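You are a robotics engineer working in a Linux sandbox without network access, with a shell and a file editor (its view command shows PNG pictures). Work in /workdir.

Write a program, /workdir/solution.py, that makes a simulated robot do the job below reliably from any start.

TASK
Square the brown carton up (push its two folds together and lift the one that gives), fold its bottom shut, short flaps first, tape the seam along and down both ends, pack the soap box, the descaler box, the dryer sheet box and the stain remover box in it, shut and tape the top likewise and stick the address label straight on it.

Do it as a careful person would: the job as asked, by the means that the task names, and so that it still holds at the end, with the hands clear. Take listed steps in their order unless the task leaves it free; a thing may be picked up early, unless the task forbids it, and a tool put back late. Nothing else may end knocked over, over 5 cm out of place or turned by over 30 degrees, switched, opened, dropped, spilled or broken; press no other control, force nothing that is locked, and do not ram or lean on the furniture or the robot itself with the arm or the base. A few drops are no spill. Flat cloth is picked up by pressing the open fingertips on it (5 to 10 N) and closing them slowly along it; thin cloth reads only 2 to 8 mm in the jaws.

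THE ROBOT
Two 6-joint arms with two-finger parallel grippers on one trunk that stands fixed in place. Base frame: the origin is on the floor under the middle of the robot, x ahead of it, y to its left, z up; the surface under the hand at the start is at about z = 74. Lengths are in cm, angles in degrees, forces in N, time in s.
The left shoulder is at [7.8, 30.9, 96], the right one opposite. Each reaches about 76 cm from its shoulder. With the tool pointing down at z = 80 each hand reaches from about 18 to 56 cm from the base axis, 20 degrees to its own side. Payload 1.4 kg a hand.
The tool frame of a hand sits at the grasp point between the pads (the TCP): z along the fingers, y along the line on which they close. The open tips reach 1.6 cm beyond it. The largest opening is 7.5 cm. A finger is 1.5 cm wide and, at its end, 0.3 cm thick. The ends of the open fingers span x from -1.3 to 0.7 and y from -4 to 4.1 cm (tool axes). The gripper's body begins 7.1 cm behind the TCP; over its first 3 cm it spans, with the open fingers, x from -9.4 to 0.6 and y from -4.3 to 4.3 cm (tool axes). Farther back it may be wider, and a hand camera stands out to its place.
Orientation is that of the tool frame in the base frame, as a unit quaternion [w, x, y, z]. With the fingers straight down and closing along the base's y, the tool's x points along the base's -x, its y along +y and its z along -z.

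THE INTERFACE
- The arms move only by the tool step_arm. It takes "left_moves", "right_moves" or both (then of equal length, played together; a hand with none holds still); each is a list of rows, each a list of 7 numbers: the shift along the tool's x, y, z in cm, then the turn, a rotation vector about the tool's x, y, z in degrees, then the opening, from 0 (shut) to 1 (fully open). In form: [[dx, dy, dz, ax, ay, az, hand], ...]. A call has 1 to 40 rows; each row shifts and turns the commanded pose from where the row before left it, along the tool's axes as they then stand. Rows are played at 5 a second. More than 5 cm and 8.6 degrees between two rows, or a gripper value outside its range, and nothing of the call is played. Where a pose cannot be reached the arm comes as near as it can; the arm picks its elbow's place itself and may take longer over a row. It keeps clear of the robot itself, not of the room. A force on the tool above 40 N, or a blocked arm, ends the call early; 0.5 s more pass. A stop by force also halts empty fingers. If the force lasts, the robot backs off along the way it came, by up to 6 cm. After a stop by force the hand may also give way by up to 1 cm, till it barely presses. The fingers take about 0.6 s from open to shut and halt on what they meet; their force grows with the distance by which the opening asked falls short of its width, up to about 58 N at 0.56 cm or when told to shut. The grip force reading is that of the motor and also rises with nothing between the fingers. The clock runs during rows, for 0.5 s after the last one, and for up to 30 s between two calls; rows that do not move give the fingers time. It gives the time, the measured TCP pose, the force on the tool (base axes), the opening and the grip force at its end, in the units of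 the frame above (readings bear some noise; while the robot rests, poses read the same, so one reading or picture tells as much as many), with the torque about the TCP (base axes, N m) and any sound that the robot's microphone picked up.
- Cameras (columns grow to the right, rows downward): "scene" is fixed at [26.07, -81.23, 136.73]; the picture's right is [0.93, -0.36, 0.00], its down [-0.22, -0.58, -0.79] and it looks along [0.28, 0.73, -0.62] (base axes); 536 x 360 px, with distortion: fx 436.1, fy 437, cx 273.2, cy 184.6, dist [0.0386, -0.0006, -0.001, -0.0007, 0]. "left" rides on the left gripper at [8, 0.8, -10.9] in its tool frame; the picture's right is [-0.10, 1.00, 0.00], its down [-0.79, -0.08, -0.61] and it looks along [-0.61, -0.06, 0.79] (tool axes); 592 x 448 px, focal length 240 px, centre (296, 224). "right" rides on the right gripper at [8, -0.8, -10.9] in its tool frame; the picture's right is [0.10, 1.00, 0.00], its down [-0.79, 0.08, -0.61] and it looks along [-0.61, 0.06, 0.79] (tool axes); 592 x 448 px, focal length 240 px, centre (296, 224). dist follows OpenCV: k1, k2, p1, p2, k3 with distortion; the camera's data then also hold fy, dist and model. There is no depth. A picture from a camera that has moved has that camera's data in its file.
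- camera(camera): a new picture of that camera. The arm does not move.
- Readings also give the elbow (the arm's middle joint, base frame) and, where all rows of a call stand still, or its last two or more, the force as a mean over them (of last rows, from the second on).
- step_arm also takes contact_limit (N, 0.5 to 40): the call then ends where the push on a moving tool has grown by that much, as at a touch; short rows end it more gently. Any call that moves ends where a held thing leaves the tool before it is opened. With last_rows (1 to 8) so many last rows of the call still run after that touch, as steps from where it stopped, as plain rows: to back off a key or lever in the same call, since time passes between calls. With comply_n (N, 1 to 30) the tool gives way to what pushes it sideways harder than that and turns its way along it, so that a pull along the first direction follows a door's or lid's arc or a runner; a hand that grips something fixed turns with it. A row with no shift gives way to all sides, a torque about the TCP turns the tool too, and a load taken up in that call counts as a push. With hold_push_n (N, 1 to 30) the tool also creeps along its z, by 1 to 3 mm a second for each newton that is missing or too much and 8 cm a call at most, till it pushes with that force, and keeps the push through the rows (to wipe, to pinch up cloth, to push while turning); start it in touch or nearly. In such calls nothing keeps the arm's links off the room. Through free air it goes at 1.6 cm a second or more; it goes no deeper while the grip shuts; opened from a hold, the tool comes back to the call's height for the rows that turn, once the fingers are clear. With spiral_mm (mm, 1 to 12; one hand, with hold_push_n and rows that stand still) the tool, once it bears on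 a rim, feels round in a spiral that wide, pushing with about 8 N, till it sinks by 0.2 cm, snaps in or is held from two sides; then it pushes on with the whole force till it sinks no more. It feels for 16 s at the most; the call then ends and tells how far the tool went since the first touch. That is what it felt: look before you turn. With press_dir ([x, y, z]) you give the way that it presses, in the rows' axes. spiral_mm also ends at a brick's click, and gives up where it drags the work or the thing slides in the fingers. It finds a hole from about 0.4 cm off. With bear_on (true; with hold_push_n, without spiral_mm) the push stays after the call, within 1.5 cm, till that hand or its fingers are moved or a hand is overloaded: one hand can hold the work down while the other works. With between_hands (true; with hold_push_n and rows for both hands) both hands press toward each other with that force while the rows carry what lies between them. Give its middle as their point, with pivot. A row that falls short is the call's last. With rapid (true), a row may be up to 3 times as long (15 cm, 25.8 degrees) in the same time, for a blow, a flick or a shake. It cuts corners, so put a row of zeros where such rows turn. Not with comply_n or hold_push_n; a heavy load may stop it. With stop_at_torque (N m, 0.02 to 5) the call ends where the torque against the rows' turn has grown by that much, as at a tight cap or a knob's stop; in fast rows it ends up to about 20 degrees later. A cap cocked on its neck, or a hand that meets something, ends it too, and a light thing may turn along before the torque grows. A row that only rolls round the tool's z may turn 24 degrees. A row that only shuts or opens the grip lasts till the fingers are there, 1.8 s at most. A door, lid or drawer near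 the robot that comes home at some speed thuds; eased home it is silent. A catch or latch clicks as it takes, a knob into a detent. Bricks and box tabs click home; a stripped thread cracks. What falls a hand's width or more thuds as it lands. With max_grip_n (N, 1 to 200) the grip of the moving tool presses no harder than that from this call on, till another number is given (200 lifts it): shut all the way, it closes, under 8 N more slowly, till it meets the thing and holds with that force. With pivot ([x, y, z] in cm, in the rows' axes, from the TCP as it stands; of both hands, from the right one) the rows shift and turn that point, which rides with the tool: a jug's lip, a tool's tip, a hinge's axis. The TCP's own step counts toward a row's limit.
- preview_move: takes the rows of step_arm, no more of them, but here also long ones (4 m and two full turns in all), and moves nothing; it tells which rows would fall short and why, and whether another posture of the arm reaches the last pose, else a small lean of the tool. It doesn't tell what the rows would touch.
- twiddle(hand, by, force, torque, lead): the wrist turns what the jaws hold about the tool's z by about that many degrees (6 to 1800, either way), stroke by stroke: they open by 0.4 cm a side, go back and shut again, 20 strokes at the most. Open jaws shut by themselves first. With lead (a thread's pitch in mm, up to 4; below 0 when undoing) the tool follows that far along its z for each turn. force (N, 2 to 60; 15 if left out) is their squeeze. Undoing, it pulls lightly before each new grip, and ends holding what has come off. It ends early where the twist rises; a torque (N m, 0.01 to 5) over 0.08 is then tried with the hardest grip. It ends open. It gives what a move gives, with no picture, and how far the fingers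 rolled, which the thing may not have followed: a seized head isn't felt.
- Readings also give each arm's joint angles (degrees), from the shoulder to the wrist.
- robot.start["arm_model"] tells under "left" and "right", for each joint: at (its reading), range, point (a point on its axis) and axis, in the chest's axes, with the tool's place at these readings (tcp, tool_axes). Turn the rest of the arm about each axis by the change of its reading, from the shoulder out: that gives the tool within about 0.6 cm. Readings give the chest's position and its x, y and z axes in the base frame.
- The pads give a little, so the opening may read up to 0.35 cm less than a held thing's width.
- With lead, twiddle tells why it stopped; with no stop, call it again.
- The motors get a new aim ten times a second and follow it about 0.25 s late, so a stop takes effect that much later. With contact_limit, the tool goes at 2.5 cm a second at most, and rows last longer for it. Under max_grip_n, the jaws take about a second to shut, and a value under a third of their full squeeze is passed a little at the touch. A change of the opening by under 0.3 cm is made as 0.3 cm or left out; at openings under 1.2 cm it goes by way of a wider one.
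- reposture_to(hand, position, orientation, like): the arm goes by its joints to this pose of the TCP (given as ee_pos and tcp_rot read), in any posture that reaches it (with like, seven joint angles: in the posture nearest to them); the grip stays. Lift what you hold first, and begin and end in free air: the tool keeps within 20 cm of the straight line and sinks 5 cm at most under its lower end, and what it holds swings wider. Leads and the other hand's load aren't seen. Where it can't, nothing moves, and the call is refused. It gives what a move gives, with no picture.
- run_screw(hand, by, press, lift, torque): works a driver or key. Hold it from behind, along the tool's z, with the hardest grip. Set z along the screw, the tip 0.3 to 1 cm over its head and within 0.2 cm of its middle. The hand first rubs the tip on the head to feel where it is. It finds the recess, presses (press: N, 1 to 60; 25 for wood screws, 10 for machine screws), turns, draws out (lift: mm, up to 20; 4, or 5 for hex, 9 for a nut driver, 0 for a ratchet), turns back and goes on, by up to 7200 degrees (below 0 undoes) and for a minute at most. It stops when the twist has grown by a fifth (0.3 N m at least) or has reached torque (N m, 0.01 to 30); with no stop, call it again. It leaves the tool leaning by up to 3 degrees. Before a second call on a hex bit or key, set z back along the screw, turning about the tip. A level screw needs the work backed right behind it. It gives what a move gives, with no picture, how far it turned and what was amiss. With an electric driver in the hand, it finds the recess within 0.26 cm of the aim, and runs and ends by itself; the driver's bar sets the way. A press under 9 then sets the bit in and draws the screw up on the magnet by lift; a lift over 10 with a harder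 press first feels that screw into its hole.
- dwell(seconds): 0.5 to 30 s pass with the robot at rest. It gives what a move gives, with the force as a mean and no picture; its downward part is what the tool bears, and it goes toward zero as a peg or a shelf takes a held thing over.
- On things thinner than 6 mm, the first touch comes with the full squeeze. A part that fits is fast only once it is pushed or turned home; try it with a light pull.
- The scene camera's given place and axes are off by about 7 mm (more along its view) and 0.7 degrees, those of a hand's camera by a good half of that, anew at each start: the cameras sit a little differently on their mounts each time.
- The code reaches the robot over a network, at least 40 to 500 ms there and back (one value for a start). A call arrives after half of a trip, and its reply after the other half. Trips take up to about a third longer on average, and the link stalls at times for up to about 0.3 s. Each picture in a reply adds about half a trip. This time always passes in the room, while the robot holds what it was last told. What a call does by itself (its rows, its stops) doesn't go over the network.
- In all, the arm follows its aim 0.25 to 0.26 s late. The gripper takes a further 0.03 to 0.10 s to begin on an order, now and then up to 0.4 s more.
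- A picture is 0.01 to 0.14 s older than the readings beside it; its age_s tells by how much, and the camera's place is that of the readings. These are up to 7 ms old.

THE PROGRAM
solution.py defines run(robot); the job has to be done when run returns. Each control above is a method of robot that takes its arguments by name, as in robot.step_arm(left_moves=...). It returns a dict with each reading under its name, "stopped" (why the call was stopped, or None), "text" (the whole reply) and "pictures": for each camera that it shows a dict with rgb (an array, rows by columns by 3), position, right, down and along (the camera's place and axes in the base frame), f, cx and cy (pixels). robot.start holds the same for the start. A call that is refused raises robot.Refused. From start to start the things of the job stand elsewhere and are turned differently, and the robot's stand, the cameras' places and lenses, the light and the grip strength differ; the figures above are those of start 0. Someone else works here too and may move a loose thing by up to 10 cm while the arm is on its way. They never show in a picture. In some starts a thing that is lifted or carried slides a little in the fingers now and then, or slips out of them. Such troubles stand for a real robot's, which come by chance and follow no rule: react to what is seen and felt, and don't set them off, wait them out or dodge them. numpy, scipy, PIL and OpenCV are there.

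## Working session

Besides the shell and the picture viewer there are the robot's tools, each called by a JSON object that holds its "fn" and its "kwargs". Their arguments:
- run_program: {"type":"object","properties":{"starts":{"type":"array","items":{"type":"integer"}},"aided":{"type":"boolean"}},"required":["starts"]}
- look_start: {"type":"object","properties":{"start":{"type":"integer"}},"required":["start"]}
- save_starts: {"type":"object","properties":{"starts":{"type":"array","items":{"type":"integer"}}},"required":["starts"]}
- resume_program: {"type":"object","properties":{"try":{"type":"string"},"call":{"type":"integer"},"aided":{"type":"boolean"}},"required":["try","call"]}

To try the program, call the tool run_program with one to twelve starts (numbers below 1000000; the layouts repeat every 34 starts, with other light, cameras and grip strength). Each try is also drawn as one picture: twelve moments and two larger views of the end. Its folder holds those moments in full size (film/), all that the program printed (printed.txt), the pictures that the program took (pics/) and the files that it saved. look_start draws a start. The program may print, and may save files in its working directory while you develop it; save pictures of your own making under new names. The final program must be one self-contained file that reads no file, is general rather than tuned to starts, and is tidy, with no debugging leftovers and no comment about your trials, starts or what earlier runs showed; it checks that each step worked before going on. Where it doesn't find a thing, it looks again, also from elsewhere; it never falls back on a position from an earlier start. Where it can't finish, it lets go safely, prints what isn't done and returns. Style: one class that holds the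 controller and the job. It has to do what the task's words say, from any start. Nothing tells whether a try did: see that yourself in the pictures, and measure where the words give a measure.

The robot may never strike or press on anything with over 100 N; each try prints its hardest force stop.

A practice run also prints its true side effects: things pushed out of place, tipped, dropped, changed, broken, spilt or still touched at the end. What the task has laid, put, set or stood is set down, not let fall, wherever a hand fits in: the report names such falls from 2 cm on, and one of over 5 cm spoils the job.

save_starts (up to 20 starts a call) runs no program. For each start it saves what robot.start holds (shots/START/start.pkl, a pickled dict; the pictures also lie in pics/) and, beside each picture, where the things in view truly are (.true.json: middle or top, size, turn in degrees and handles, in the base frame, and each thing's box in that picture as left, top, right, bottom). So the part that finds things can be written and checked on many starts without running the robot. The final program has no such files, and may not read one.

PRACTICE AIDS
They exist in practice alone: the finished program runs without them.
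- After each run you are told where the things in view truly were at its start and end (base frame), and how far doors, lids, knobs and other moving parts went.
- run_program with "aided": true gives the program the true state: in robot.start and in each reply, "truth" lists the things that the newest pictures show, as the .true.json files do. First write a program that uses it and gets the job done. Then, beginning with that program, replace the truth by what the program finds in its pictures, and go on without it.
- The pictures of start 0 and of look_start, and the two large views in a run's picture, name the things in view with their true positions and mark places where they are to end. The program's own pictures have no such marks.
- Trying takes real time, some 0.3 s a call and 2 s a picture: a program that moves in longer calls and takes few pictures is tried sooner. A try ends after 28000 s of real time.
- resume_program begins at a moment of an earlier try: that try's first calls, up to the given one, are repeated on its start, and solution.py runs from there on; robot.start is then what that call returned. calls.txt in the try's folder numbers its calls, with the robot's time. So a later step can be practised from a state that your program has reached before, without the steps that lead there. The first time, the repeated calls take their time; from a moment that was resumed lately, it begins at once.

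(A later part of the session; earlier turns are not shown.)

View /workdir/tmp/m.png

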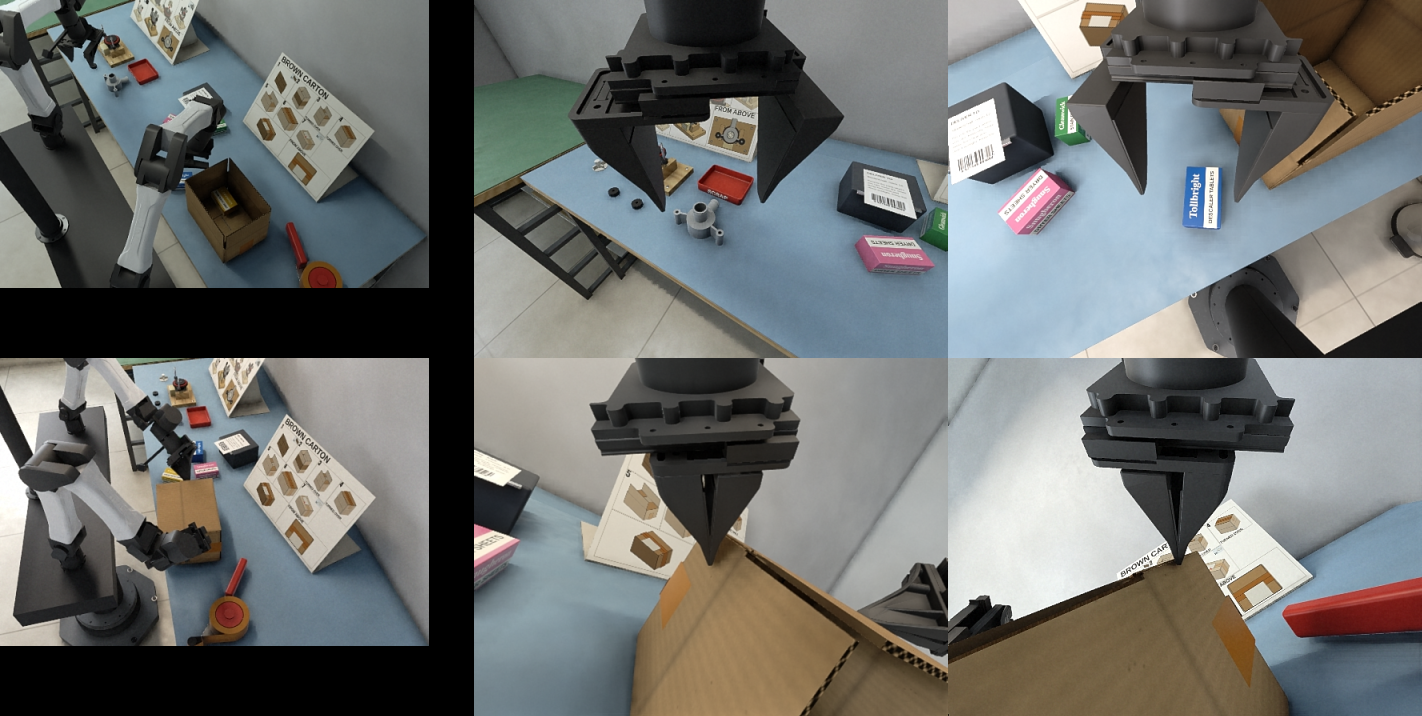

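```bash
cd /workdir; cmp solution.py tmp/sol_106.py && echo same; wc -l src/*.py solution.py; ls runs | tail -20
```

```text
same
   164 src/a_base.py
    40 src/b_things.py
   203 src/b_vision.py
   247 src/c_control.py
   359 src/d_vision.py
  1237 src/e_job.py
  2231 solution.py
  4481 total
103_start441
104_start441
105_start441
106_start2000
106_start2001
106_start2002
106_start2003
106_start2004
106_start2005
106_start2006
106_start2007
106_start2008
106_start2009
106_start2010
106_start2011
107_start2005
107_start2006
107_start2009
108_start2009
109_start2006
```

```bash
cd /workdir; cat src/c_control.py
```

```text
class Lost(RuntimeError):
    """What a hand held has left it."""


class Packer:
    def __init__(self, robot):
        self.robot = robot
        self.reading = robot.start
        self.errors = SimpleNamespace(mean=np.zeros(30), spread=np.diag(ERRORS**2))
        self.command = {hand: (*self.read_pose(hand), 1.0) for hand in OTHER}
        self.load = {hand: EMPTY for hand in OTHER}  # balls round what a hand holds
        self.obstacles = {}  # blocks as (middle, axes, half sizes)
        self.heard = ''
        self.casts, self.vague = {}, {}  # the cameras' colour casts; whether a thing was found only roughly
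        self.on_table = self.table_edge = None
        self.spot = self.taping_spot = self.lying_spot = self.folding_spot = None
        self.centre = self.axes = None  # the carton's pose
        self.skew, self.upper, self.lower = FLAT_SKEW, OPEN, OPEN
        self.gun = self.gun_home = self.held_gun = self.roller = None
        self.gun_moved, self.gun_misses = False, []  # failed grasps, as (grip, pose)
        self.drag, self.whole = ZERO, False  # what the tape holds the roller back by; whether the strip is in one piece
        self.sizes = dict(BOXES)  # length, width and height as the boxes lie
        self.misses = Counter()  # failed grasps, by box
        self.source = None  # where the held box was taken from
        self.filled = dict.fromkeys(QUARTERS, 0)
        self.label = self.label_tool = None
        self.random = np.random.default_rng(0)
        for hand in OTHER:  # the offsets turn the tool much more than they shift it
            links = np.zeros((3, 30))
            links[:, OFFSETS[hand]] = jacobian(hand, inverse(hand, vec(40, MOUNT[hand][1] / 2, 86), down())[0])[3:]
            self.learn(links, np.full(3, 0.5), ZERO)

    # ------------------------------------------------------------------ moving

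    def learn(self, links, play, value, doubt=0):
        """Take in that links @ errors, but for some play, has this value."""
        mean, spread = self.errors.mean, self.errors.spread
        expected = links @ spread @ links.T + np.diag(play**2)
        gain = spread @ links.T @ np.linalg.inv(expected)
        self.errors = SimpleNamespace(mean=mean + gain @ (value - links @ mean),
                                      spread=spread + gain @ (doubt - expected) @ gain.T + 0.0003 * np.diag(ERRORS**2))

    def correct(self, hand, tcp, axes, sign=1):
        """The true pose that goes with a read one or, with sign -1, the other way round."""
        q = inverse(hand, tcp, axes)[0]
        (p0, p1), (r0, r1), _ = forward(hand, [q, q + sign * self.errors.mean[OFFSETS[hand]]])
        return tcp + p1 - p0, r1 @ r0.T @ axes

    def read_pose(self, hand, reading=None):
        reading = reading or self.reading
        w, x, y, z = reading[hand + '_tcp_rot']
        return vec(*reading[hand + '_ee_pos']), Rotation.from_quat([x, y, z, w]).as_matrix()

    def pose(self, hand):
        return self.correct(hand, *self.read_pose(hand))

    def aim(self, hand, point=TIP):
        """Where the point is told to be, with the tool's axes and opening."""
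        tcp, axes = self.correct(hand, *self.command[hand][:2])
        return tcp + axes @ point, axes, self.command[hand][2]

    def tip(self, hand, point=TIP):
        tcp, axes = self.pose(hand)
        return tcp + axes @ point

    def gap(self, hand):
        return self.reading[hand + '_finger_gap']

    def force(self, hand):
        return vec(*self.reading[hand + '_force'])

    def play(self, paths, **options):
        """Play lists of (tcp, axes, opening), one entry a row. False if the robot was stopped."""
        first = 0
        while first < len(next(iter(paths.values()))):
            poses = {hand: list(accumulate(path[first:first + 40], one_row, initial=self.command[hand])) for hand, path in paths.items()}
            rows = {hand + '_moves': [np.r_[a[1].T @ (b[0] - a[0]), turn_between(a[1], b[1]), np.clip(b[2], 0, 1)].tolist()
                                      for a, b in zip(way, way[1:])] for hand, way in poses.items()}
            try:
                before, self.reading = self.reading, self.robot.step_arm(**rows, **options)
            except self.robot.Refused as refusal:
                raise RuntimeError(f'a move was refused: {refusal}')
            self.heard += self.reading.get('heard') or ''
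            ended = re.search(r'(?:stopped in|as far as the arm can:) row (\d+)', self.reading['text'])
            played = int(ended[1]) if ended else 40
            first += played
            for hand, way in poses.items():
                self.command[hand] = way[min(played, len(way) - 1)]
            if stop := self.reading['stopped']:
                self.renew_aims({hand: self.reading if hand in paths else before for hand in OTHER}, [hand for hand in OTHER if hand not in paths])
                for hand in OTHER:
                    if len(self.load[hand]) and f'({hand} hand): the held thing left' in stop:
                        self.load[hand] = EMPTY
                        raise Lost(f'the {hand} hand lost what it held')
                return False
            self.renew_aims({hand: self.reading for hand in paths if f'{hand} hand out of reach' in self.reading['text']})
        return True

    def renew_aims(self, readings, still=()):
        """A stop or a row that fell short has changed the aims. Fix them where the hands stood; a hand that held still then bears on as before."""
        aims = {hand: self.aim(hand) for hand in still}
        for hand, reading in readings.items():
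            self.command[hand] = (*self.read_pose(hand, reading), self.command[hand][2])
            with suppress(self.robot.Refused):
                self.reading = self.robot.reposture_to(hand=hand, position=reading[hand + '_ee_pos'], orientation=reading[hand + '_tcp_rot'],
                                                       like=reading[hand + '_joint angles'])
        for hand, aim in aims.items():
            if norm(aim[0] - self.aim(hand)[0]) > 1.2:
                self.move(**{hand: aim}, step=1)

    def move(self, left=None, right=None, step=3, turn=7, wait=0, point=TIP, **options):
        """Straight moves through waypoints (place of the point, axes, opening); None keeps a part."""
        ways = {hand: way if isinstance(way, list) else [way]
                for hand, way in ((LEFT, left), (RIGHT, right)) if way is not None}
        paths, wanted = {hand: [] for hand in ways}, {hand: self.aim(hand, point) for hand in ways}
        for index in range(max(map(len, ways.values()))):
            legs = {}
            for hand, way in ways.items():
                p, axes, opening = wanted[hand] = [old if new is None else new for new, old in
                                                   zip((*way[min(index, len(way) - 1)], None, None), wanted[hand])]
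                p0, r0, g0 = (paths[hand] or [self.command[hand]])[-1]
                p1, r1 = self.correct(hand, p - axes @ point, axes, -1)
                legs[hand] = p0 + r0 @ point, p1 + r1 @ point - p0 - r0 @ point, r0, turn_between(r0, r1), g0, opening - g0
            count = max(max(norm(shift) / step, norm(rotvec) / turn, (norm(shift) + np.radians(norm(rotvec)) * norm(point)) / 4.9, 1)
                        for _, shift, _, rotvec, _, _ in legs.values())
            for hand, (p, shift, axes, rotvec, opening, widening) in legs.items():
                for t in np.linspace(0, 1, int(np.ceil(count - 1e-6)) + 1)[1:]:
                    turned = axes @ spin(rotvec * t)
                    paths[hand].append((*within_reach(hand, p + shift * t - turned @ point, turned), opening + widening * t))
        return self.play({hand: path + path[-1:] * wait for hand, path in paths.items()}, **options)

    def reach(self, hand, *way, step=1.5, free=1, within=np.inf):
        """Go through the waypoints, making good at each what the friction of the joints leaves. False if held back."""
        lag = ZERO
        for p, *rest in way:
            for attempt in range(3):
                self.move(**{hand: (p + lag, *rest)}, step=step, turn=4.5 * step, wait=1)
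                error = (p - self.tip(hand)) * free
                if not 0.5 < norm(error) < within + 2:
                    break
                lag = np.clip(lag + 0.8 * error, -3, 3)
            if norm(error) > within:
                return False
        return True

    def grip(self, hand, opening, **options):
        return self.move(**{hand: (None, None, opening)}, wait=2, **options)

    def feel_table(self, hand):
        """Learn the hand's height from a fingertip that is pressed on the table."""
        tcp, axes = self.read_pose(hand)
        corner = min((vec(x, side * (self.gap(hand) / 2 + 0.3), TIP[2]) for x in (-1, 0.6) for side in (-1, 1)), key=lambda c: axes[2] @ c)
        links = np.zeros((1, 30))
        links[0, OFFSETS[hand]] = jacobian(hand, inverse(hand, tcp, axes)[0], corner)[5]
        height = self.tip(hand, corner)[2]
        self.trace(f'table {hand} {height - TABLE:.2f} lag {height - self.aim(hand, corner)[0][2]:.2f}')
        if height - self.aim(hand, corner)[0][2] > 0.6 and abs(height - TABLE) < 1.2:
            self.learn(links, vec(0.12), vec(TABLE - tcp[2] - axes[2] @ corner))

    def balls(self, hand, joints, opening):
        """Centres and radii of balls that cover the arm, the hand and its load."""
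        fingers = FINGER_BALLS + vec(0, 3.75 * opening, 0, 0)
        tool = np.vstack([fingers, fingers * vec(1, -1, 1, 1), HAND_BALLS, self.load[hand]])
        tcp, axes, links = forward(hand, joints)
        centres = tcp[..., None, :] + tool[:, :3] @ np.swapaxes(axes, -1, -2)
        return np.concatenate([centres, links], -2), np.r_[tool[:, 3], LINK_RADII]

    def posture(self, hand, p, axes, point=TIP):
        """The joint angles that bring the point to p, and how far the motors then are from their limits."""
        q, margin = inverse(hand, p - axes @ point, axes)
        read = q - self.errors.mean[OFFSETS[hand]]
        return q, margin + min((read - LOWEST).min(), (HIGHEST - read).min()) - min((q - LOWEST).min(), (HIGHEST - q).min())

    def joints(self, hand):
        return inverse(hand, *self.command[hand][:2])[0] + self.errors.mean[OFFSETS[hand]]

    def clearance(self, hand, joints, opening, ignore=()):
        """Distance of the arm in these postures from everything known."""
        centres, radii = self.balls(hand, joints, opening)
        room = np.full(centres.shape[:-1], 20.0)
        if 'arm' not in ignore:
            other, other_radii = self.balls(OTHER[hand], self.joints(OTHER[hand]), self.command[OTHER[hand]][2])
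            flat = centres.reshape(-1, 3)
            squares = (flat**2).sum(1)[:, None] + (other**2).sum(1) - 2 * flat @ other.T
            room = (np.sqrt(np.maximum(squares, 0)) - other_radii).min(1).reshape(room.shape) - 1.5
        if 'table' not in ignore:
            room = np.minimum(room, centres[..., 2] - TABLE)
        room = np.minimum(room, box_distance(centres, *TRUNK, *[box for name, box in self.obstacles.items() if name not in ignore]))
        return (room - radii).min(-1)

    def route(self, hand, goal, opening):
        """Joint corners of a short way to the goal posture that keeps clear of things, or None."""
        start = self.joints(hand)
        weight = vec(1, 1, 1, 0.5, 0.4, 0.25)
        allowed = min(1.5, self.clearance(hand, np.array([start, goal]), opening).min() - 0.4)

        def rate(vias):
            ends = np.broadcast_to([start, goal], (len(vias), 2, 6))
            corners = np.concatenate([ends[:, :1], vias, ends[:, 1:]], 1)
            legs = np.diff(corners, axis=1)
            lengths = norm(legs * weight)
            samples = corners[:, :-1, None] + legs[:, :, None] * np.linspace(0, 1, 13)[1:, None]
            room = self.clearance(hand, samples.reshape(-1, 6), opening).reshape(samples.shape[:3])
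            nearness = (np.maximum(3.5 - room, 0).mean(2) * lengths).sum(1)
            cost, worst = lengths.sum(1) + 3 * nearness, room.min((1, 2))
            if len(self.load[hand]):  # what is held is carried low
                tcp, axes, _ = forward(hand, samples[:, :, 1::2].reshape(len(vias), -1, 6))
                middle = tcp + axes @ self.load[hand][:, :3].mean(0)
                cost += ((middle[:, 1:, 2] - TABLE) * (norm(np.diff(middle, axis=1)) + np.repeat(lengths, 6, 1)[:, 1:] / 20)).sum(1) / 4
            return cost + 300 * np.maximum(allowed - worst, 0), worst

        best = start + (goal - start) * vec(0.25, 0.5, 0.75)[:, None]
        (cost,), (worst,) = rate(best[None])
        for attempt in range(24):
            if (worst > 3 and not len(self.load[hand])) or (attempt >= 8 and worst >= allowed):
                break
            spread = (20, 14, 10, 7, 5, 12, 4, 3)[attempt % 8] / weight
            noise = self.random.normal(size=(50, 3, 6)) * 0.5 + self.random.normal(size=(50, 1, 6)) * 0.7
            vias = np.clip(best + noise * spread * self.random.random((50, 3, 1)), LOWEST + 7, HIGHEST - 7)
            costs, worsts = rate(vias)
            i = costs.argmin()
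            if costs[i] < cost:
                best, cost, worst = vias[i], costs[i], worsts[i]
        return np.vstack([start, best, goal]) if worst >= allowed else None

    def travel(self, hand, p, axes, opening=None, point=TIP, speed=1.0):
        """Go through free air to a pose, round whatever is in the way."""
        opening = self.command[hand][2] if opening is None else opening
        goal, margin = self.posture(hand, p, axes, point)
        for attempt in range(3):
            corners = self.route(hand, goal, max(opening, self.command[hand][2])) if margin > -3 else None
            if corners is None:
                raise RuntimeError(f'the {hand} arm has no clear way to {np.round(p)}')
            if self.follow(hand, corners, opening, speed / (1 + attempt)):
                return
            self.move(**{hand: (self.tip(hand) + 5 * Z, None)}, step=1.5)
        raise RuntimeError(f'the {hand} arm was stopped on its way')

    def follow(self, hand, corners, opening, speed):
        fine = np.vstack([corners[0]] + [np.linspace(a, b, 40)[1:] for a, b in zip(corners, corners[1:])])
        tcp, r, _ = forward(hand, fine)
        turned = np.degrees(Rotation.from_matrix(np.swapaxes(r[:-1], 1, 2) @ r[1:]).magnitude())
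        rows = np.r_[0, np.cumsum(np.maximum(norm(np.diff(tcp, axis=0)) / 4.2, turned / 7.8) / speed + 1e-6)]
        picks = np.linspace(0, rows[-1], int(rows[-1]) + 2)[1:]
        tcp, r, _ = forward(hand, np.column_stack([np.interp(picks, rows, joint) for joint in fine.T]))
        return self.move(**{hand: [(*pose, opening) for pose in zip(tcp, r)]}, step=4.9, turn=8.5, point=ZERO)
```

```bash
cd /workdir; cat src/d_vision.py
```

```text
    # ------------------------------------------------------------------ looking

    def view(self, camera, picture):
        """A picture with its colours, its camera and the part of it that the robot leaves open."""
        logs = np.log(cv2.GaussianBlur(np.asarray(picture['rgb'], np.float32), (0, 0), 0.7) + 6)
        view = SimpleNamespace(
            camera=camera, light=logs.mean(-1), evidence={}, position=vec(*picture['position']),
            axes=np.column_stack([picture['right'], picture['down'], picture['along']]),
            focal=vec(picture['f'], picture.get('fy', picture['f'])), middle=vec(picture['cx'], picture['cy']) - 0.5,
            bulge=picture.get('dist', [0])[0], links=np.zeros((6, 30)), play=np.repeat((0.05, 0.03), 3))
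        view.pivot = view.position
        if camera != 'scene':
            tcp, axes = self.read_pose(camera)
            view.pivot, view.play = tcp, np.repeat((0.4, 0.15), 3)
            view.links[:, OFFSETS[camera]] = jacobian(camera, inverse(camera, tcp, axes)[0])
        swing = np.radians(np.cross(view.axes.T, view.pivot - view.position).T)
        view.links[:, MOUNTS[camera]] = np.block([[view.axes, np.zeros((3, 3))], [swing, view.axes]])
        view.nudge = view.links @ self.errors.mean

        solids = []
        for hand in OTHER:
            tcp, axes = self.pose(hand)
            if hand == camera:
                finger = FINGER + Y * self.gap(hand) / 2
                solids += [tcp + part @ axes.T for part in (finger, finger * vec(1, -1, 1), PALM)]
                continue
            for centre, radius in zip(*self.balls(hand, inverse(hand, tcp, axes)[0], self.gap(hand) / 7.5)):
                if (centre - view.position) @ view.axes[:, 2] > radius:
                    solids.append(centre + (radius + 1) * RING @ view.axes.T)
        view.open = 1 - cv2.dilate(cover(view, solids), np.ones((9, 9)))
        view.past_carton = 1 - cover(view, [block(*self.obstacles['carton'])] if self.skew < FLAT_SKEW else [])
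        self.balance_colours(view, logs[..., [0, 2]] - logs[..., 1:2])
        return view

    def balance_colours(self, view, tint):
        """Take out the camera's colour cast, which the grey robot tells roughly and the table closely."""
        robot = tint[(view.open < 0.5) & (view.light > 3)]
        cast = self.casts.get(view.camera, np.median(robot, 0) if len(robot) > 2000 else 0)
        table = project(view, GRID[22:52, 17:108].reshape(-1, 3))
        samples = np.column_stack([sample(np.ascontiguousarray(plane), table) for plane in (tint[..., 0], tint[..., 1], view.light)])
        for spread in (0.13, 0.11, 0.08):
            samples = samples[(norm(samples[:, :2] - TABLE_TINT - cast) < spread) & (samples[:, 2] > 3.8)]
            if len(samples) > 200 and view.camera not in self.casts:
                cast = np.median(samples[:, :2], 0) - TABLE_TINT
        if len(samples) > 200:
            self.casts[view.camera] = cast
        view.level = np.median(samples[:, 2]) if len(samples) > 30 else 4.75
        view.saturation, view.hue = norm(tint - cast), heading(np.moveaxis(tint - cast, -1, 0))

    def look(self, *cameras):
        return [self.view(camera, self.robot.camera(camera=camera)['pictures'][camera]) for camera in cameras]

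    def go_and_look(self, hand, attempt=0, tilt=45, distance=22, height=101):
        """Bring a free hand to where its camera sees its own end of the carton; each attempt tries another side."""
        target = self.centre
        facing = (heading(self.axes[:, 0]) - 40 if hand == RIGHT else heading(target - MOUNT[hand]) - 15) + (0, -25, 20)[attempt % 3]
        options = [(0.05 * abs(turn) + 0.1 * abs(nearer),
                    (vec(*target[:2], height) - rot(Z, facing + turn) @ X * (distance - nearer), down(facing + turn, tilt - nearer)))
                   for turn in range(-60, 61, 15) for nearer in (0, 6, -6, -12)]
        pose = self.rate(hand, options, lambda pose: [(*pose, 1)], room=3)[1]
        if pose is not None and norm(self.tip(hand) - pose[0]) > 2:
            self.travel(hand, *pose, 1)

    def look_round(self, attempt=0):
        """Pictures of the whole table, from both hands and from the scene camera."""
        views = []
        self.free_hands(LEFT, RIGHT)
        for places, tilt in (({RIGHT: -45, LEFT: 3}, 24), ({LEFT: 24, RIGHT: -18}, 38)):
            for hand, y in places.items():
                y += (0, 7, -7)[attempt % 3]
                self.travel(hand, vec(26 + tilt / 6 + 3 * attempt, y, 103), down((y - MOUNT[hand][1]) / 4, tilt), 1)
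            views += self.look(LEFT, RIGHT, 'scene')
        return views

    def trust(self, fit, least):
        """Whether enough of a fit's outline was found. A good fit also tells how the cameras sit."""
        if fit and fit.found > CLEAR:
            self.learn(*fit.lesson)
        return bool(fit) and fit.found > least

    def seek(self, views, colour, shapes, height, side, yaws):
        """Find a thing anywhere on the table: the best fit of its shapes round the patches of its colour."""
        def patches(view, colour, width):
            picture = (share(view, colour) * in_sight(view, colour)).astype(np.float32)
            return cv2.GaussianBlur(sample(picture, project(view, GRID + Z * height)), (0, 0), width)

        maps = [patches(view, colour, side / 2.5) for view in views]
        if colour in COMPANIONS:
            maps = [np.sqrt(own * patches(view, COMPANIONS[colour], 4)) for own, view in zip(maps, views)]
        density, fits = np.mean(maps, 0) * self.on_table, []
        for attempt in range(4):
            cell = np.unravel_index(density.argmax(), density.shape)
            if density[cell] < 0.01 or any(fit.found > 0.6 for fit in fits):
                break
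            density = density * (norm(GRID - GRID[cell]) > side + 1)
            for variant, shape in enumerate(shapes):
                fits.append(locate(views, self.errors, colour, shape, [vec(*GRID[cell][:2], yaw) for yaw in yaws], (5, 5, 20), min(10, side)))
                fits[-1].variant = variant
        return max(fits, key=lambda fit: fit.found, default=None)

    def find(self, what, views, *wanted, least=0.4):
        """Seek a thing in these pictures and then in new ones, from other places."""
        for attempt in range(3):
            fit = self.seek(views if views and not attempt else self.look_round(attempt), *wanted)
            if fit and fit.doubt[2] < 8 and self.trust(fit, least):
                self.vague[what] = fit.found < CLEAR
                return fit
        raise RuntimeError(f'the {what} was not found')

    def find_flat_carton(self, views=None):
        self.set_carton(vec(45, 0, 0), rot(Z, 90) @ rot(X, -90), FLAT_SKEW, OPEN, OPEN)
        shape = [lambda values: self.carton_shape((*values, FLAT_SKEW, 0, 0))]
        self.take_carton_pose(*self.find('flat carton', views, 'carton', shape, 0.5, 18, range(40, 141, 10), least=0.55).values, FLAT_SKEW)

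    def find_gun(self, views=None):
        """Seek the gun in these pictures or, to begin with, from above the right part of the table."""
        if not views:
            self.set_gun(*self.gun)
            self.free_hands(RIGHT)
            self.travel(RIGHT, vec(36, self.gun_home[1] / 2 - 24, 102), down(-8, 22), 1)
        self.set_gun(*self.find('tape gun', views or self.look(RIGHT, 'scene'), 'gun', [gun_shape], 5, 6, range(-30, 330, 10), least=0.5).values)

    def find_box(self, name, views=None):
        sizes = [BOXES[name][order] for order in ([[0, 1, 2]] if views else [[0, 1, 2], [0, 2, 1], [1, 2, 0]])]
        fit = self.find(name, views, name, [lying(size) for size in sizes], 2, 5, range(0, 180, 20), least=0.45)
        self.set_box(name, fit.values, fit.values[2], sizes[fit.variant])

    def find_label(self, views=None):
        self.set_label(*self.find('label', views, 'label', [label_shape], LABEL_HEIGHT, 7, range(-45, 46, 15)).values)

    def bare_table(self, views):
        return np.max([sample(evidence(view, 'table'), project(view, GRID)) for view in views], 0) > 0.5

    def survey(self):
        """Find the table, the things of the job and what else stands about."""
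        first = [self.view(camera, picture) for camera, picture in self.robot.start['pictures'].items()]
        views = self.look_round()
        bare = cv2.morphologyEx(self.bare_table(views).astype(np.uint8), cv2.MORPH_OPEN, np.ones((5, 5)))
        outlines = cv2.findContours(bare, cv2.RETR_EXTERNAL, cv2.CHAIN_APPROX_SIMPLE)[0]
        corners = np.vstack([part for part in outlines if cv2.contourArea(part) > 100])
        self.on_table = cv2.fillConvexPoly(0 * bare, cv2.convexHull(corners), 1).astype(np.float32)
        finders = {'flat carton': self.find_flat_carton, 'tape gun': self.find_gun, 'label': self.find_label,
                   **{name: partial(self.find_box, name) for name in BOXES}}
        for what in 2 * list(finders):  # a vague fit is made again when the others have told how the cameras sit
            if self.vague.get(what, True):
                finders[what](views)
        for view in first + views:
            view.nudge = view.links @ self.errors.mean
        things = [block(centre, axes, half + 1.5) for centre, axes, half in self.obstacles.values()]
        xs, ys, bare = GRID[:, 0, 0], GRID[0, :, 1], self.bare_table(first + views)
        strange = ~bare & (np.max([sample(view.open * (1 - cover(view, things)), project(view, GRID)) for view in views], 0) > 0.9)
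        middle = np.abs(ys + 15) < 42
        self.table_edge = xs[(bare[:, middle].mean(1) > 0.35).argmax()]
        back = min(xs[(xs > self.table_edge + 30) & (strange[:, middle].sum(1) > 18)], default=xs[-1])
        left = min(ys[(ys > 20) & (strange[(xs > self.table_edge + 3) & (xs < back - 4)].sum(0) > 2)], default=ys[-1])
        self.obstacles['back'] = (vec(back + 20, 0, TABLE), np.eye(3), vec(20, 100, 27))
        self.obstacles['left'] = (vec(self.table_edge + 30, left + 20, TABLE), np.eye(3), vec(30, 20, 7))
        self.gun_home = self.gun
        self.choose_spot()

    def carton_shape(self, values):
        """Walls and flaps of the carton, from its place, heading, skew and the upper long flaps' angles."""
        x, y, yaw, skew, far, near = values
        across, plates = rot(Z, -skew) @ Y, []
        long, short = CREASES
        walls = [(X * long, across, short, SHORT_HINGE), (-X * long, -across, short, SHORT_HINGE),
                 (-across * short, X, long, HALF_HIGH), (across * short, -X, long, HALF_HIGH)]
        for (middle, along, half, hinge), upper, lower in zip(walls, (*self.upper[:2], far, near), self.lower):
            inward = vec(-along[1], along[0], 0)
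            plates.append(block(middle - inward * CARD / 2, np.column_stack([along, inward, Z]), vec(half, CARD / 2, hinge)))
            for end, angle in ((1, upper), (-1, lower)):
                ray, inner = (inward * sin(a) + end * Z * cos(a) for a in (angle, angle + 90))
                plates.append(block(middle + end * Z * hinge + (ray * FLAP - inner * CARD) / 2,
                                    np.column_stack([along, inner, ray]), vec(half - 0.25, CARD / 2, FLAP / 2)))
        centre, axes = self.carton_pose(x, y, yaw, skew)
        return [centre + plate @ axes.T for plate in plates]

    def carton_pose(self, x, y, yaw, skew):
        """Centre and axes of the carton, resting on the table the way it does."""
        if self.axes[2, 2] < 0.5:
            height = CARD + CREASES[1] * cos(skew)
        else:
            height = HALF_HIGH + (CARD if self.lower == SHUT else FLAP)
        return vec(x, y, TABLE + height), rot(Z, yaw - heading(self.axes[:, 0])) @ self.axes

    def take_carton_pose(self, x, y, yaw, skew):
        self.set_carton(*self.carton_pose(x, y, yaw, skew), skew)

    def fit_carton(self, views, radius, skews=(0,), flaps=None):
        yaw = heading(self.axes[:, 0])
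        guesses = [vec(*self.centre[:2], yaw + turn, self.skew + skew, *angles)
                   for turn in ((0, -12, 12, -24, 24) if radius > 5 else (0,)) for skew in skews for angles in flaps or [self.upper[2:]]]
        loose = 12 if 10 < self.upper[2] < 80 or flaps else 3
        skew = 0.1 if self.skew == FLAT_SKEW else 2 if max(self.upper + self.lower) > 60 else 10
        return locate(views, self.errors, 'carton', self.carton_shape, guesses, (4, 4, 10, skew, loose, loose), radius)

    def look_at_carton(self, hands=(LEFT, RIGHT), attempt=0):
        for hand in hands:
            self.go_and_look(hand, attempt)
        return self.look('scene', *hands)

    def see_carton(self, hands=(LEFT, RIGHT), skews=(0,), flaps=None, views=None):
        """Find the carton about where it is expected. Returns the views that show it."""
        for attempt in range(3):
            views = views if views and not attempt else self.look_at_carton(hands, attempt)
            for radius in (4, 12):
                fit = self.fit_carton(views, radius, (0, -12, 12, -24, 24) if attempt and max(self.upper + self.lower) < 60 else skews, flaps)
                if self.trust(fit, 0.6):
                    self.take_carton_pose(*fit.values[:4])
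                    if flaps or 10 < self.upper[2] < 80:
                        self.set_carton(upper=SHUT if fit.values[4:].min() > 70 else (*TENT[:2], *fit.values[4:]))
                    return fit.views
        raise RuntimeError('the carton is not standing as it should')

    def see_how_it_lies(self):
        """Find the carton, which should stand but may lie; where one end is taped, the tape tells which end that is."""
        centre, frame, skew, taped = self.centre, self.axes, self.skew, self.lower == SHUT
        for attempt in range(3):
            views, results = self.look_at_carton(attempt=attempt), []
            for turn, pitch, ends in product((0, 60, -60) if attempt else (0,), (0, -90), ((OPEN, SHUT), (SHUT, OPEN)) if taped else [(OPEN, OPEN)]):
                self.set_carton(centre, rot(Z, turn) @ frame @ rot(X, pitch), skew, *ends)
                fit = self.fit_carton(views, 12 if attempt else 8, (0, -12, 12) if attempt and not taped else (0,))
                self.take_carton_pose(*fit.values[:4])
                legs = self.tape_found(fit.views, 1 if self.upper == SHUT else -1)[0, 1:] if taped else (0.5, 0.5)
                results.append((fit.found + 0.15 * (sum(legs) + (not results)), fit, (self.centre, self.axes, self.skew, *ends)))
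                self.trace(f'lies {pitch} {ends[0][0]} q{fit.found:.2f} {vec(*legs)}')
                if results[-1][0] > 1.05:
                    break
            score, fit, state = max(results, key=lambda result: result[0])
            self.set_carton(*state)
            if score > 0.75 and self.trust(fit, 0.6):
                return
            self.set_carton(centre, frame, skew, OPEN, SHUT if taped else OPEN)
        raise RuntimeError('the carton is not standing as it should')

    def tape_found(self, views, end=1):
        """Shares of the seam and of the left and right leg, at this end of the carton, that show tape and that show none."""
        strips = [(Z * end, [vec(u, 0, end * (HALF_HIGH + 0.3)) for u in np.linspace(-9.5, 9.5, 14)])]
        strips += [(X * side, [vec(side * (HALF_LONG + 0.2), 0, end * (HALF_HIGH - w)) for w in (0.6, 1.2, 1.8, 2.4, 3)]) for side in (1, -1)]
        shares = []
        for normal, strip in strips:
            points = self.centre + (vec(*strip)[:, None] + vec(-0.8, 0.8, -5, 5)[:, None] * Y) @ self.axes.T
            taped, seen = np.zeros((2, len(strip)), bool)
            for view in views:
                sight = view.position - points.mean((0, 1))
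                facing = sight @ self.axes @ normal / norm(sight)
                if facing > 0.15:
                    colour, light, free = (sample(np.float32(plane), project(view, points)) for plane in (view.saturation, view.light, view.open))
                    card, card_light, free = np.median(colour[:, 2:]), np.median(light[:, 2:]), free.min(1) > 0.9
                    deeper = colour[:, :2].min(1) > max(0.5, card + 0.1)
                    shining = (colour[:, :2].max(1) < card - 0.05) & (light[:, :2].min(1) > card_light + 0.15)
                    taped |= free & (deeper | shining)
                    seen |= free & (facing > 0.3)
            shares.append((taped.mean(), (seen & ~taped).mean()))
        return vec(*shares).T

    def see_tape(self):
        """Whether tape shows all along the upper seam and on the left end, where it ends."""
        views = []
        for attempt in range(3):
            self.go_and_look(RIGHT, attempt)
            self.go_and_look(LEFT, attempt, height=self.at(0, 0, 13)[2], distance=19, tilt=38)
            views += self.see_carton(flaps=[SHUT[2:], TENT[2:]], views=self.look('scene', LEFT, RIGHT))
            taped, bare = self.tape_found(views)[:, :2]
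            self.trace(f'tape {taped} bare {bare}')
            if taped.min() > 0.7 or (attempt and bare.max() > 0.35):
                break
        return bare.max() < 0.35 and self.upper == SHUT

    def glance(self, *cameras):
        """Update the carton's pose from where the cameras happen to be. False if they do not show it."""
        fit = self.fit_carton(self.look(*cameras, 'scene'), 4)
        if not self.trust(fit, 0.6):
            return False
        self.take_carton_pose(*fit.values[:4])
        return True

    def see_seam(self):
        """Whether both long flaps lie flat under the left hand: no card shows where they would stand."""
        fit = self.fit_carton(self.look(LEFT, 'scene'), 3, flaps=[(90, 90), (45, 75), (75, 46)])
        if fit.found < 0.55:
            return False
        self.take_carton_pose(*fit.values[:4])
        view, standing = fit.views[0], False
        beside = view.open * (1 - cv2.dilate(cover(view, self.carton_shape((*fit.values[:4], 90, 90))), np.ones((9, 9))))
        for side in (-1, 1):
            pixels = project(view, vec(*[self.at(u, side * (HALF_SHORT - r * sin(a)), LID + r * cos(a))
                                         for a in (46, 54) for u in range(-4, 11) for r in range(1, 7)]))
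            card = sample(np.float32(share(view, 'carton')), pixels)[sample(beside, pixels) > 0.9]
            standing |= card.sum() > 0.75 * len(card) + 1
        self.set_carton(upper=TENT if standing else SHUT)
        return not standing

    def see_roller(self):
        """How far the roller is to the near side of where it is believed to be, by the tape on it; 0 if none shows."""
        fit = self.fit_carton(self.look(LEFT, 'scene'), 3)
        if fit.found < 0.55:
            return 0
        self.take_carton_pose(*fit.values[:4])
        view, across, offsets = fit.views[0], np.arange(-7, 7, 0.1), np.arange(-3, 3, 0.1)
        tape = share(view, 'carton')
        telling = np.float32(tape - (1 - tape) * ramp(view.light - view.level, -0.7, 0.3))
        points = self.tip(RIGHT, self.roller) + np.linspace(0, 3, 9)[:, None, None] * Z + across[:, None] * self.axes[:, 1]
        profile, away = np.percentile(sample(telling, project(view, points)), 70, axis=0), np.abs(across - offsets[:, None]) - TAPE_WIDTH / 2
        on, beside = ((part * profile).sum(1) / part.sum(1) for part in (away < 0, (away > 0) & (away < 0.8)))
        best = (2 * on - beside - 0.02 * np.abs(offsets)).argmax()
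        self.trace(f'roller seen {offsets[best]:.1f} on {on[best]:.2f} beside {beside[best]:.2f}')
        return offsets[best] * (on[best] > 0.5)

    def see_inside(self, name):
        """The share of each quarter of the carton's floor that this box covers, as seen from above."""
        view, shares = self.look(RIGHT)[0], []
        for end, side in QUARTERS:
            pixels = project(view, vec(*[self.at(end * u, side * v, -5.5) for u in np.arange(0.5, 10) for v in np.arange(0.5, 7)]))
            shares.append(sample(np.float32(share(view, name)), pixels).sum() / max(20, sample(view.open, pixels).sum()))
        self.trace(f'inside {name} {np.round(vec(*shares) * 100)}')
        return shares

    def see_label_on_lid(self):
        """Whether the lid shows white where the label belongs."""
        views = self.see_carton()
        points = vec(*[self.at(u, LABEL_SIDE + v, LID) for u in range(-5, 6) for v in range(-3, 4)])
        white, seen = np.sum([[sample(np.float32(plane), project(view, points)).sum() for plane in (share(view, 'label') * view.open, view.open)]
                              for view in views], 0)
        self.trace(f'label white {white:.0f} of {seen:.0f}')
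        return white > 0.3 * seen

    def see_again(self, hand, colour, shape, values, least):
        """Place and heading of a thing that the hand is about to take, or None if it is not there."""
        views = self.look(hand, 'scene')
        for radius, turns in ((3, (0,)), (12, range(-45, 46, 15))):
            fit = locate(views, self.errors, colour, shape, [vec(*values) + turn * Z for turn in turns], (3, 3, 15), radius)
            as_expected = norm(fit.values[:2] - values[:2]) < 1.5
            if fit.doubt[:2].max() < 1 and self.trust(fit, least - 0.07 * as_expected):
                return fit.values
        return None

    def see_gun(self):
        values = self.see_again(RIGHT, 'gun', gun_shape, self.gun, 0.5)
        if values is None:
            self.find_gun()
        else:
            self.set_gun(*values)

    def see_box(self, hand, name):
        centre, axes, _ = self.obstacles[name]
        values = self.see_again(hand, name, lying(self.sizes[name]), (*centre[:2], heading(axes[:, 0])), 0.38)
        if values is None:
            self.find_box(name)
        else:
            self.set_box(name, values, values[2])

    def see_label(self):
        values = self.see_again(LEFT, 'label', label_shape, (*self.label[0][:2], self.label[1]), 0.45)
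        if values is None:
            self.find_label()
        else:
            self.set_label(*values)
```

```bash
cd /workdir; grep -n "def " src/e_job.py | head -120; cat runs/106_start2005/printed.txt; ls runs/106_start2005 runs/106_start2005/pics | head -30
```

```text
4:    def choose_spot(self):
11:    def set_carton(self, centre=None, axes=None, skew=None, upper=None, lower=None):
20:    def at(self, u, v, w):
24:    def strayed(self, place, yaw, allowed):
27:    def rate(self, hand, options, poses, ignore=(), room=1.5):
42:    def choose(self, hand, *choice, **how):
50:    def square_up(self):
62:    def plan_squaring(self):
78:    def slide_flat_carton(self):
84:        def cost(goal):
99:    def drag_carton(self, goal, spots):
109:        def pressed(hand, t, force):
118:    def open_tube(self, spread, squeeze):
126:        def place(x, y, z):
132:        def left(y, force):
135:        def right(y, z, force):
156:        def arc(angle, force, radius=15):
160:        def lift(*steps):
189:    def fold_frame(self):
194:    def leave_folds(self):
199:    def bring_to_work_spot(self):
208:    def stand_up(self):
217:    def lift_by_flap(self):
224:        def tool(pitch):
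227:        def scoop(pitch):
249:    def fold(self, hand, hinge, inward, tool, end, hold, force=2.5, ease=11, angle=0):
260:        def ray(a):
263:        def aim(a, push):
299:    def far_flap_grip(self, angle, u=7.3):
304:    def pinches(self, hand):
307:    def far_flap_angle(self):
311:    def pinch_far_flap(self):
333:    def leave_far_flap(self):
337:    def crease_left_flap(self):
341:        def grip(angle, back=0, tilt=None):
360:    def fold_left_flap(self):
365:        def tool(a):
382:    def fold_flaps(self):
396:    def hand_over_far_flap(self):
405:    def hold_far_flap(self):
419:    def fold_right_flap(self):
420:        def tool(a):
437:    def roll_far_flap(self, angle):
440:    def fold_far_flap(self):
461:    def turn_for_taping(self):
473:    def fold_near_flap(self):
475:        def tool(a):
478:        def giving_way(a):
493:    def shut_far_flap(self):
502:    def press_long_flaps(self, v):
514:    def set_gun(self, x, y, yaw):
520:    def on_gun(self, point, axes=np.eye(3), pose=None):
526:    def gun_trouble(self, grip, pose):
539:    def table_round(self, place, radius):
543:    def plan_gun_way(self, arrival):
549:        def held(node):
552:        def grasps(place):
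578:    def gun_aim(self, roller, gun_axes, force=ZERO, borne=1):
584:    def over_table(self, rise, borne=1):
588:    def grasp_gun(self, grip):
612:    def release_gun(self):
618:    def lay_gun_down(self):
622:    def bring_gun(self, arrival):
644:    def taping_start(self):
648:    def gun_distance(self, pose):
652:    def gun_readiness(self, grip, pose):
660:    def take_gun(self):
672:    def make_way_for_gun(self):
677:        def cost(step):
689:    def recover_gun(self):
698:    def put_gun_down(self):
702:    def roll(self, *way):
720:    def feel_wall(self, u, *press):
730:    def hold_long_flaps(self):
742:    def tape(self):
762:    def tape_seam(self, harder):
805:    def carry(self, way, overhang=0):
810:        def place(hand, middle, yaw, out=0):
815:        def hold(hand, tool, middle, yaw, turn, squeeze=0, weight=0, out=0):
821:        def go(*states, step=1):
848:    def shift(self, place, yaw, height):
861:    def turn_over(self):
882:    def set_box(self, name, place, yaw, size=None):
887:    def box_grips(self, packing):
895:    def box_poses(self, name, centre, frame, grip):
907:    def plan_grasp(self, hand, name, packing=False, pose=None, prefer=None):
914:    def take_box(self, hand, name, packing=False):
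943:    def drop_pose(self, held, centre, frame, opening=0):
947:    def let_go(self, hand, name, spare):
951:    def move_box(self, hand, name, places):
958:        def poses(place):
968:    def set_down(self, hand, name, at, above):
974:    def outline_of(self, name, pose=None):
979:    def needed_space(self):
990:    def free_places(self, name, xs, ys, yaws, keep_off=()):
1000:    def grasp_cost(self, hand, name, packing=False, pose=None):
1003:    def clear_space(self):
1022:    def fetch(self, hand, name, action):
1037:    def handover_places(self, name):
1046:    def put_in(self, name):
1055:        def pose(u, v, rise, lean):
1092:    def pack(self):
1106:    def park(self, hand):
1113:    def set_label(self, x, y, yaw):
1118:    def label_carton(self):
1128:    def take_label(self):
1134:        def on_label(x, z=0):
1137:        def poses(tool):
1154:    def stick_label(self):
1158:        def held(rise, back=0):
1166:        def dabs(*places):
1187:    def return_gun(self):
1188:        def arrival(grip, pose):
1202:    def free_hands(self, *hands):
1214:    def work(self):
1236:def run(robot):
Stopped because the dryer sheet box was not found. Not done: pack the boxes, fold its top shut, tape its top, stick the label on, put the tape gun back.
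runs/106_start2005:
calls.txt
film
film.png
pics
printed.txt
solution.py

runs/106_start2005/pics:
000_left.json
000_left.png
000_right.json
000_right.png
000_scene.json
000_scene.png
004_left.json
004_left.png
005_right.json
005_right.png
006_scene.json
006_scene.png
009_left.json
009_left.png
010_right.json
010_right.png
011_scene.json
011_scene.png
015_left.json
015_left.png
016_right.json
```

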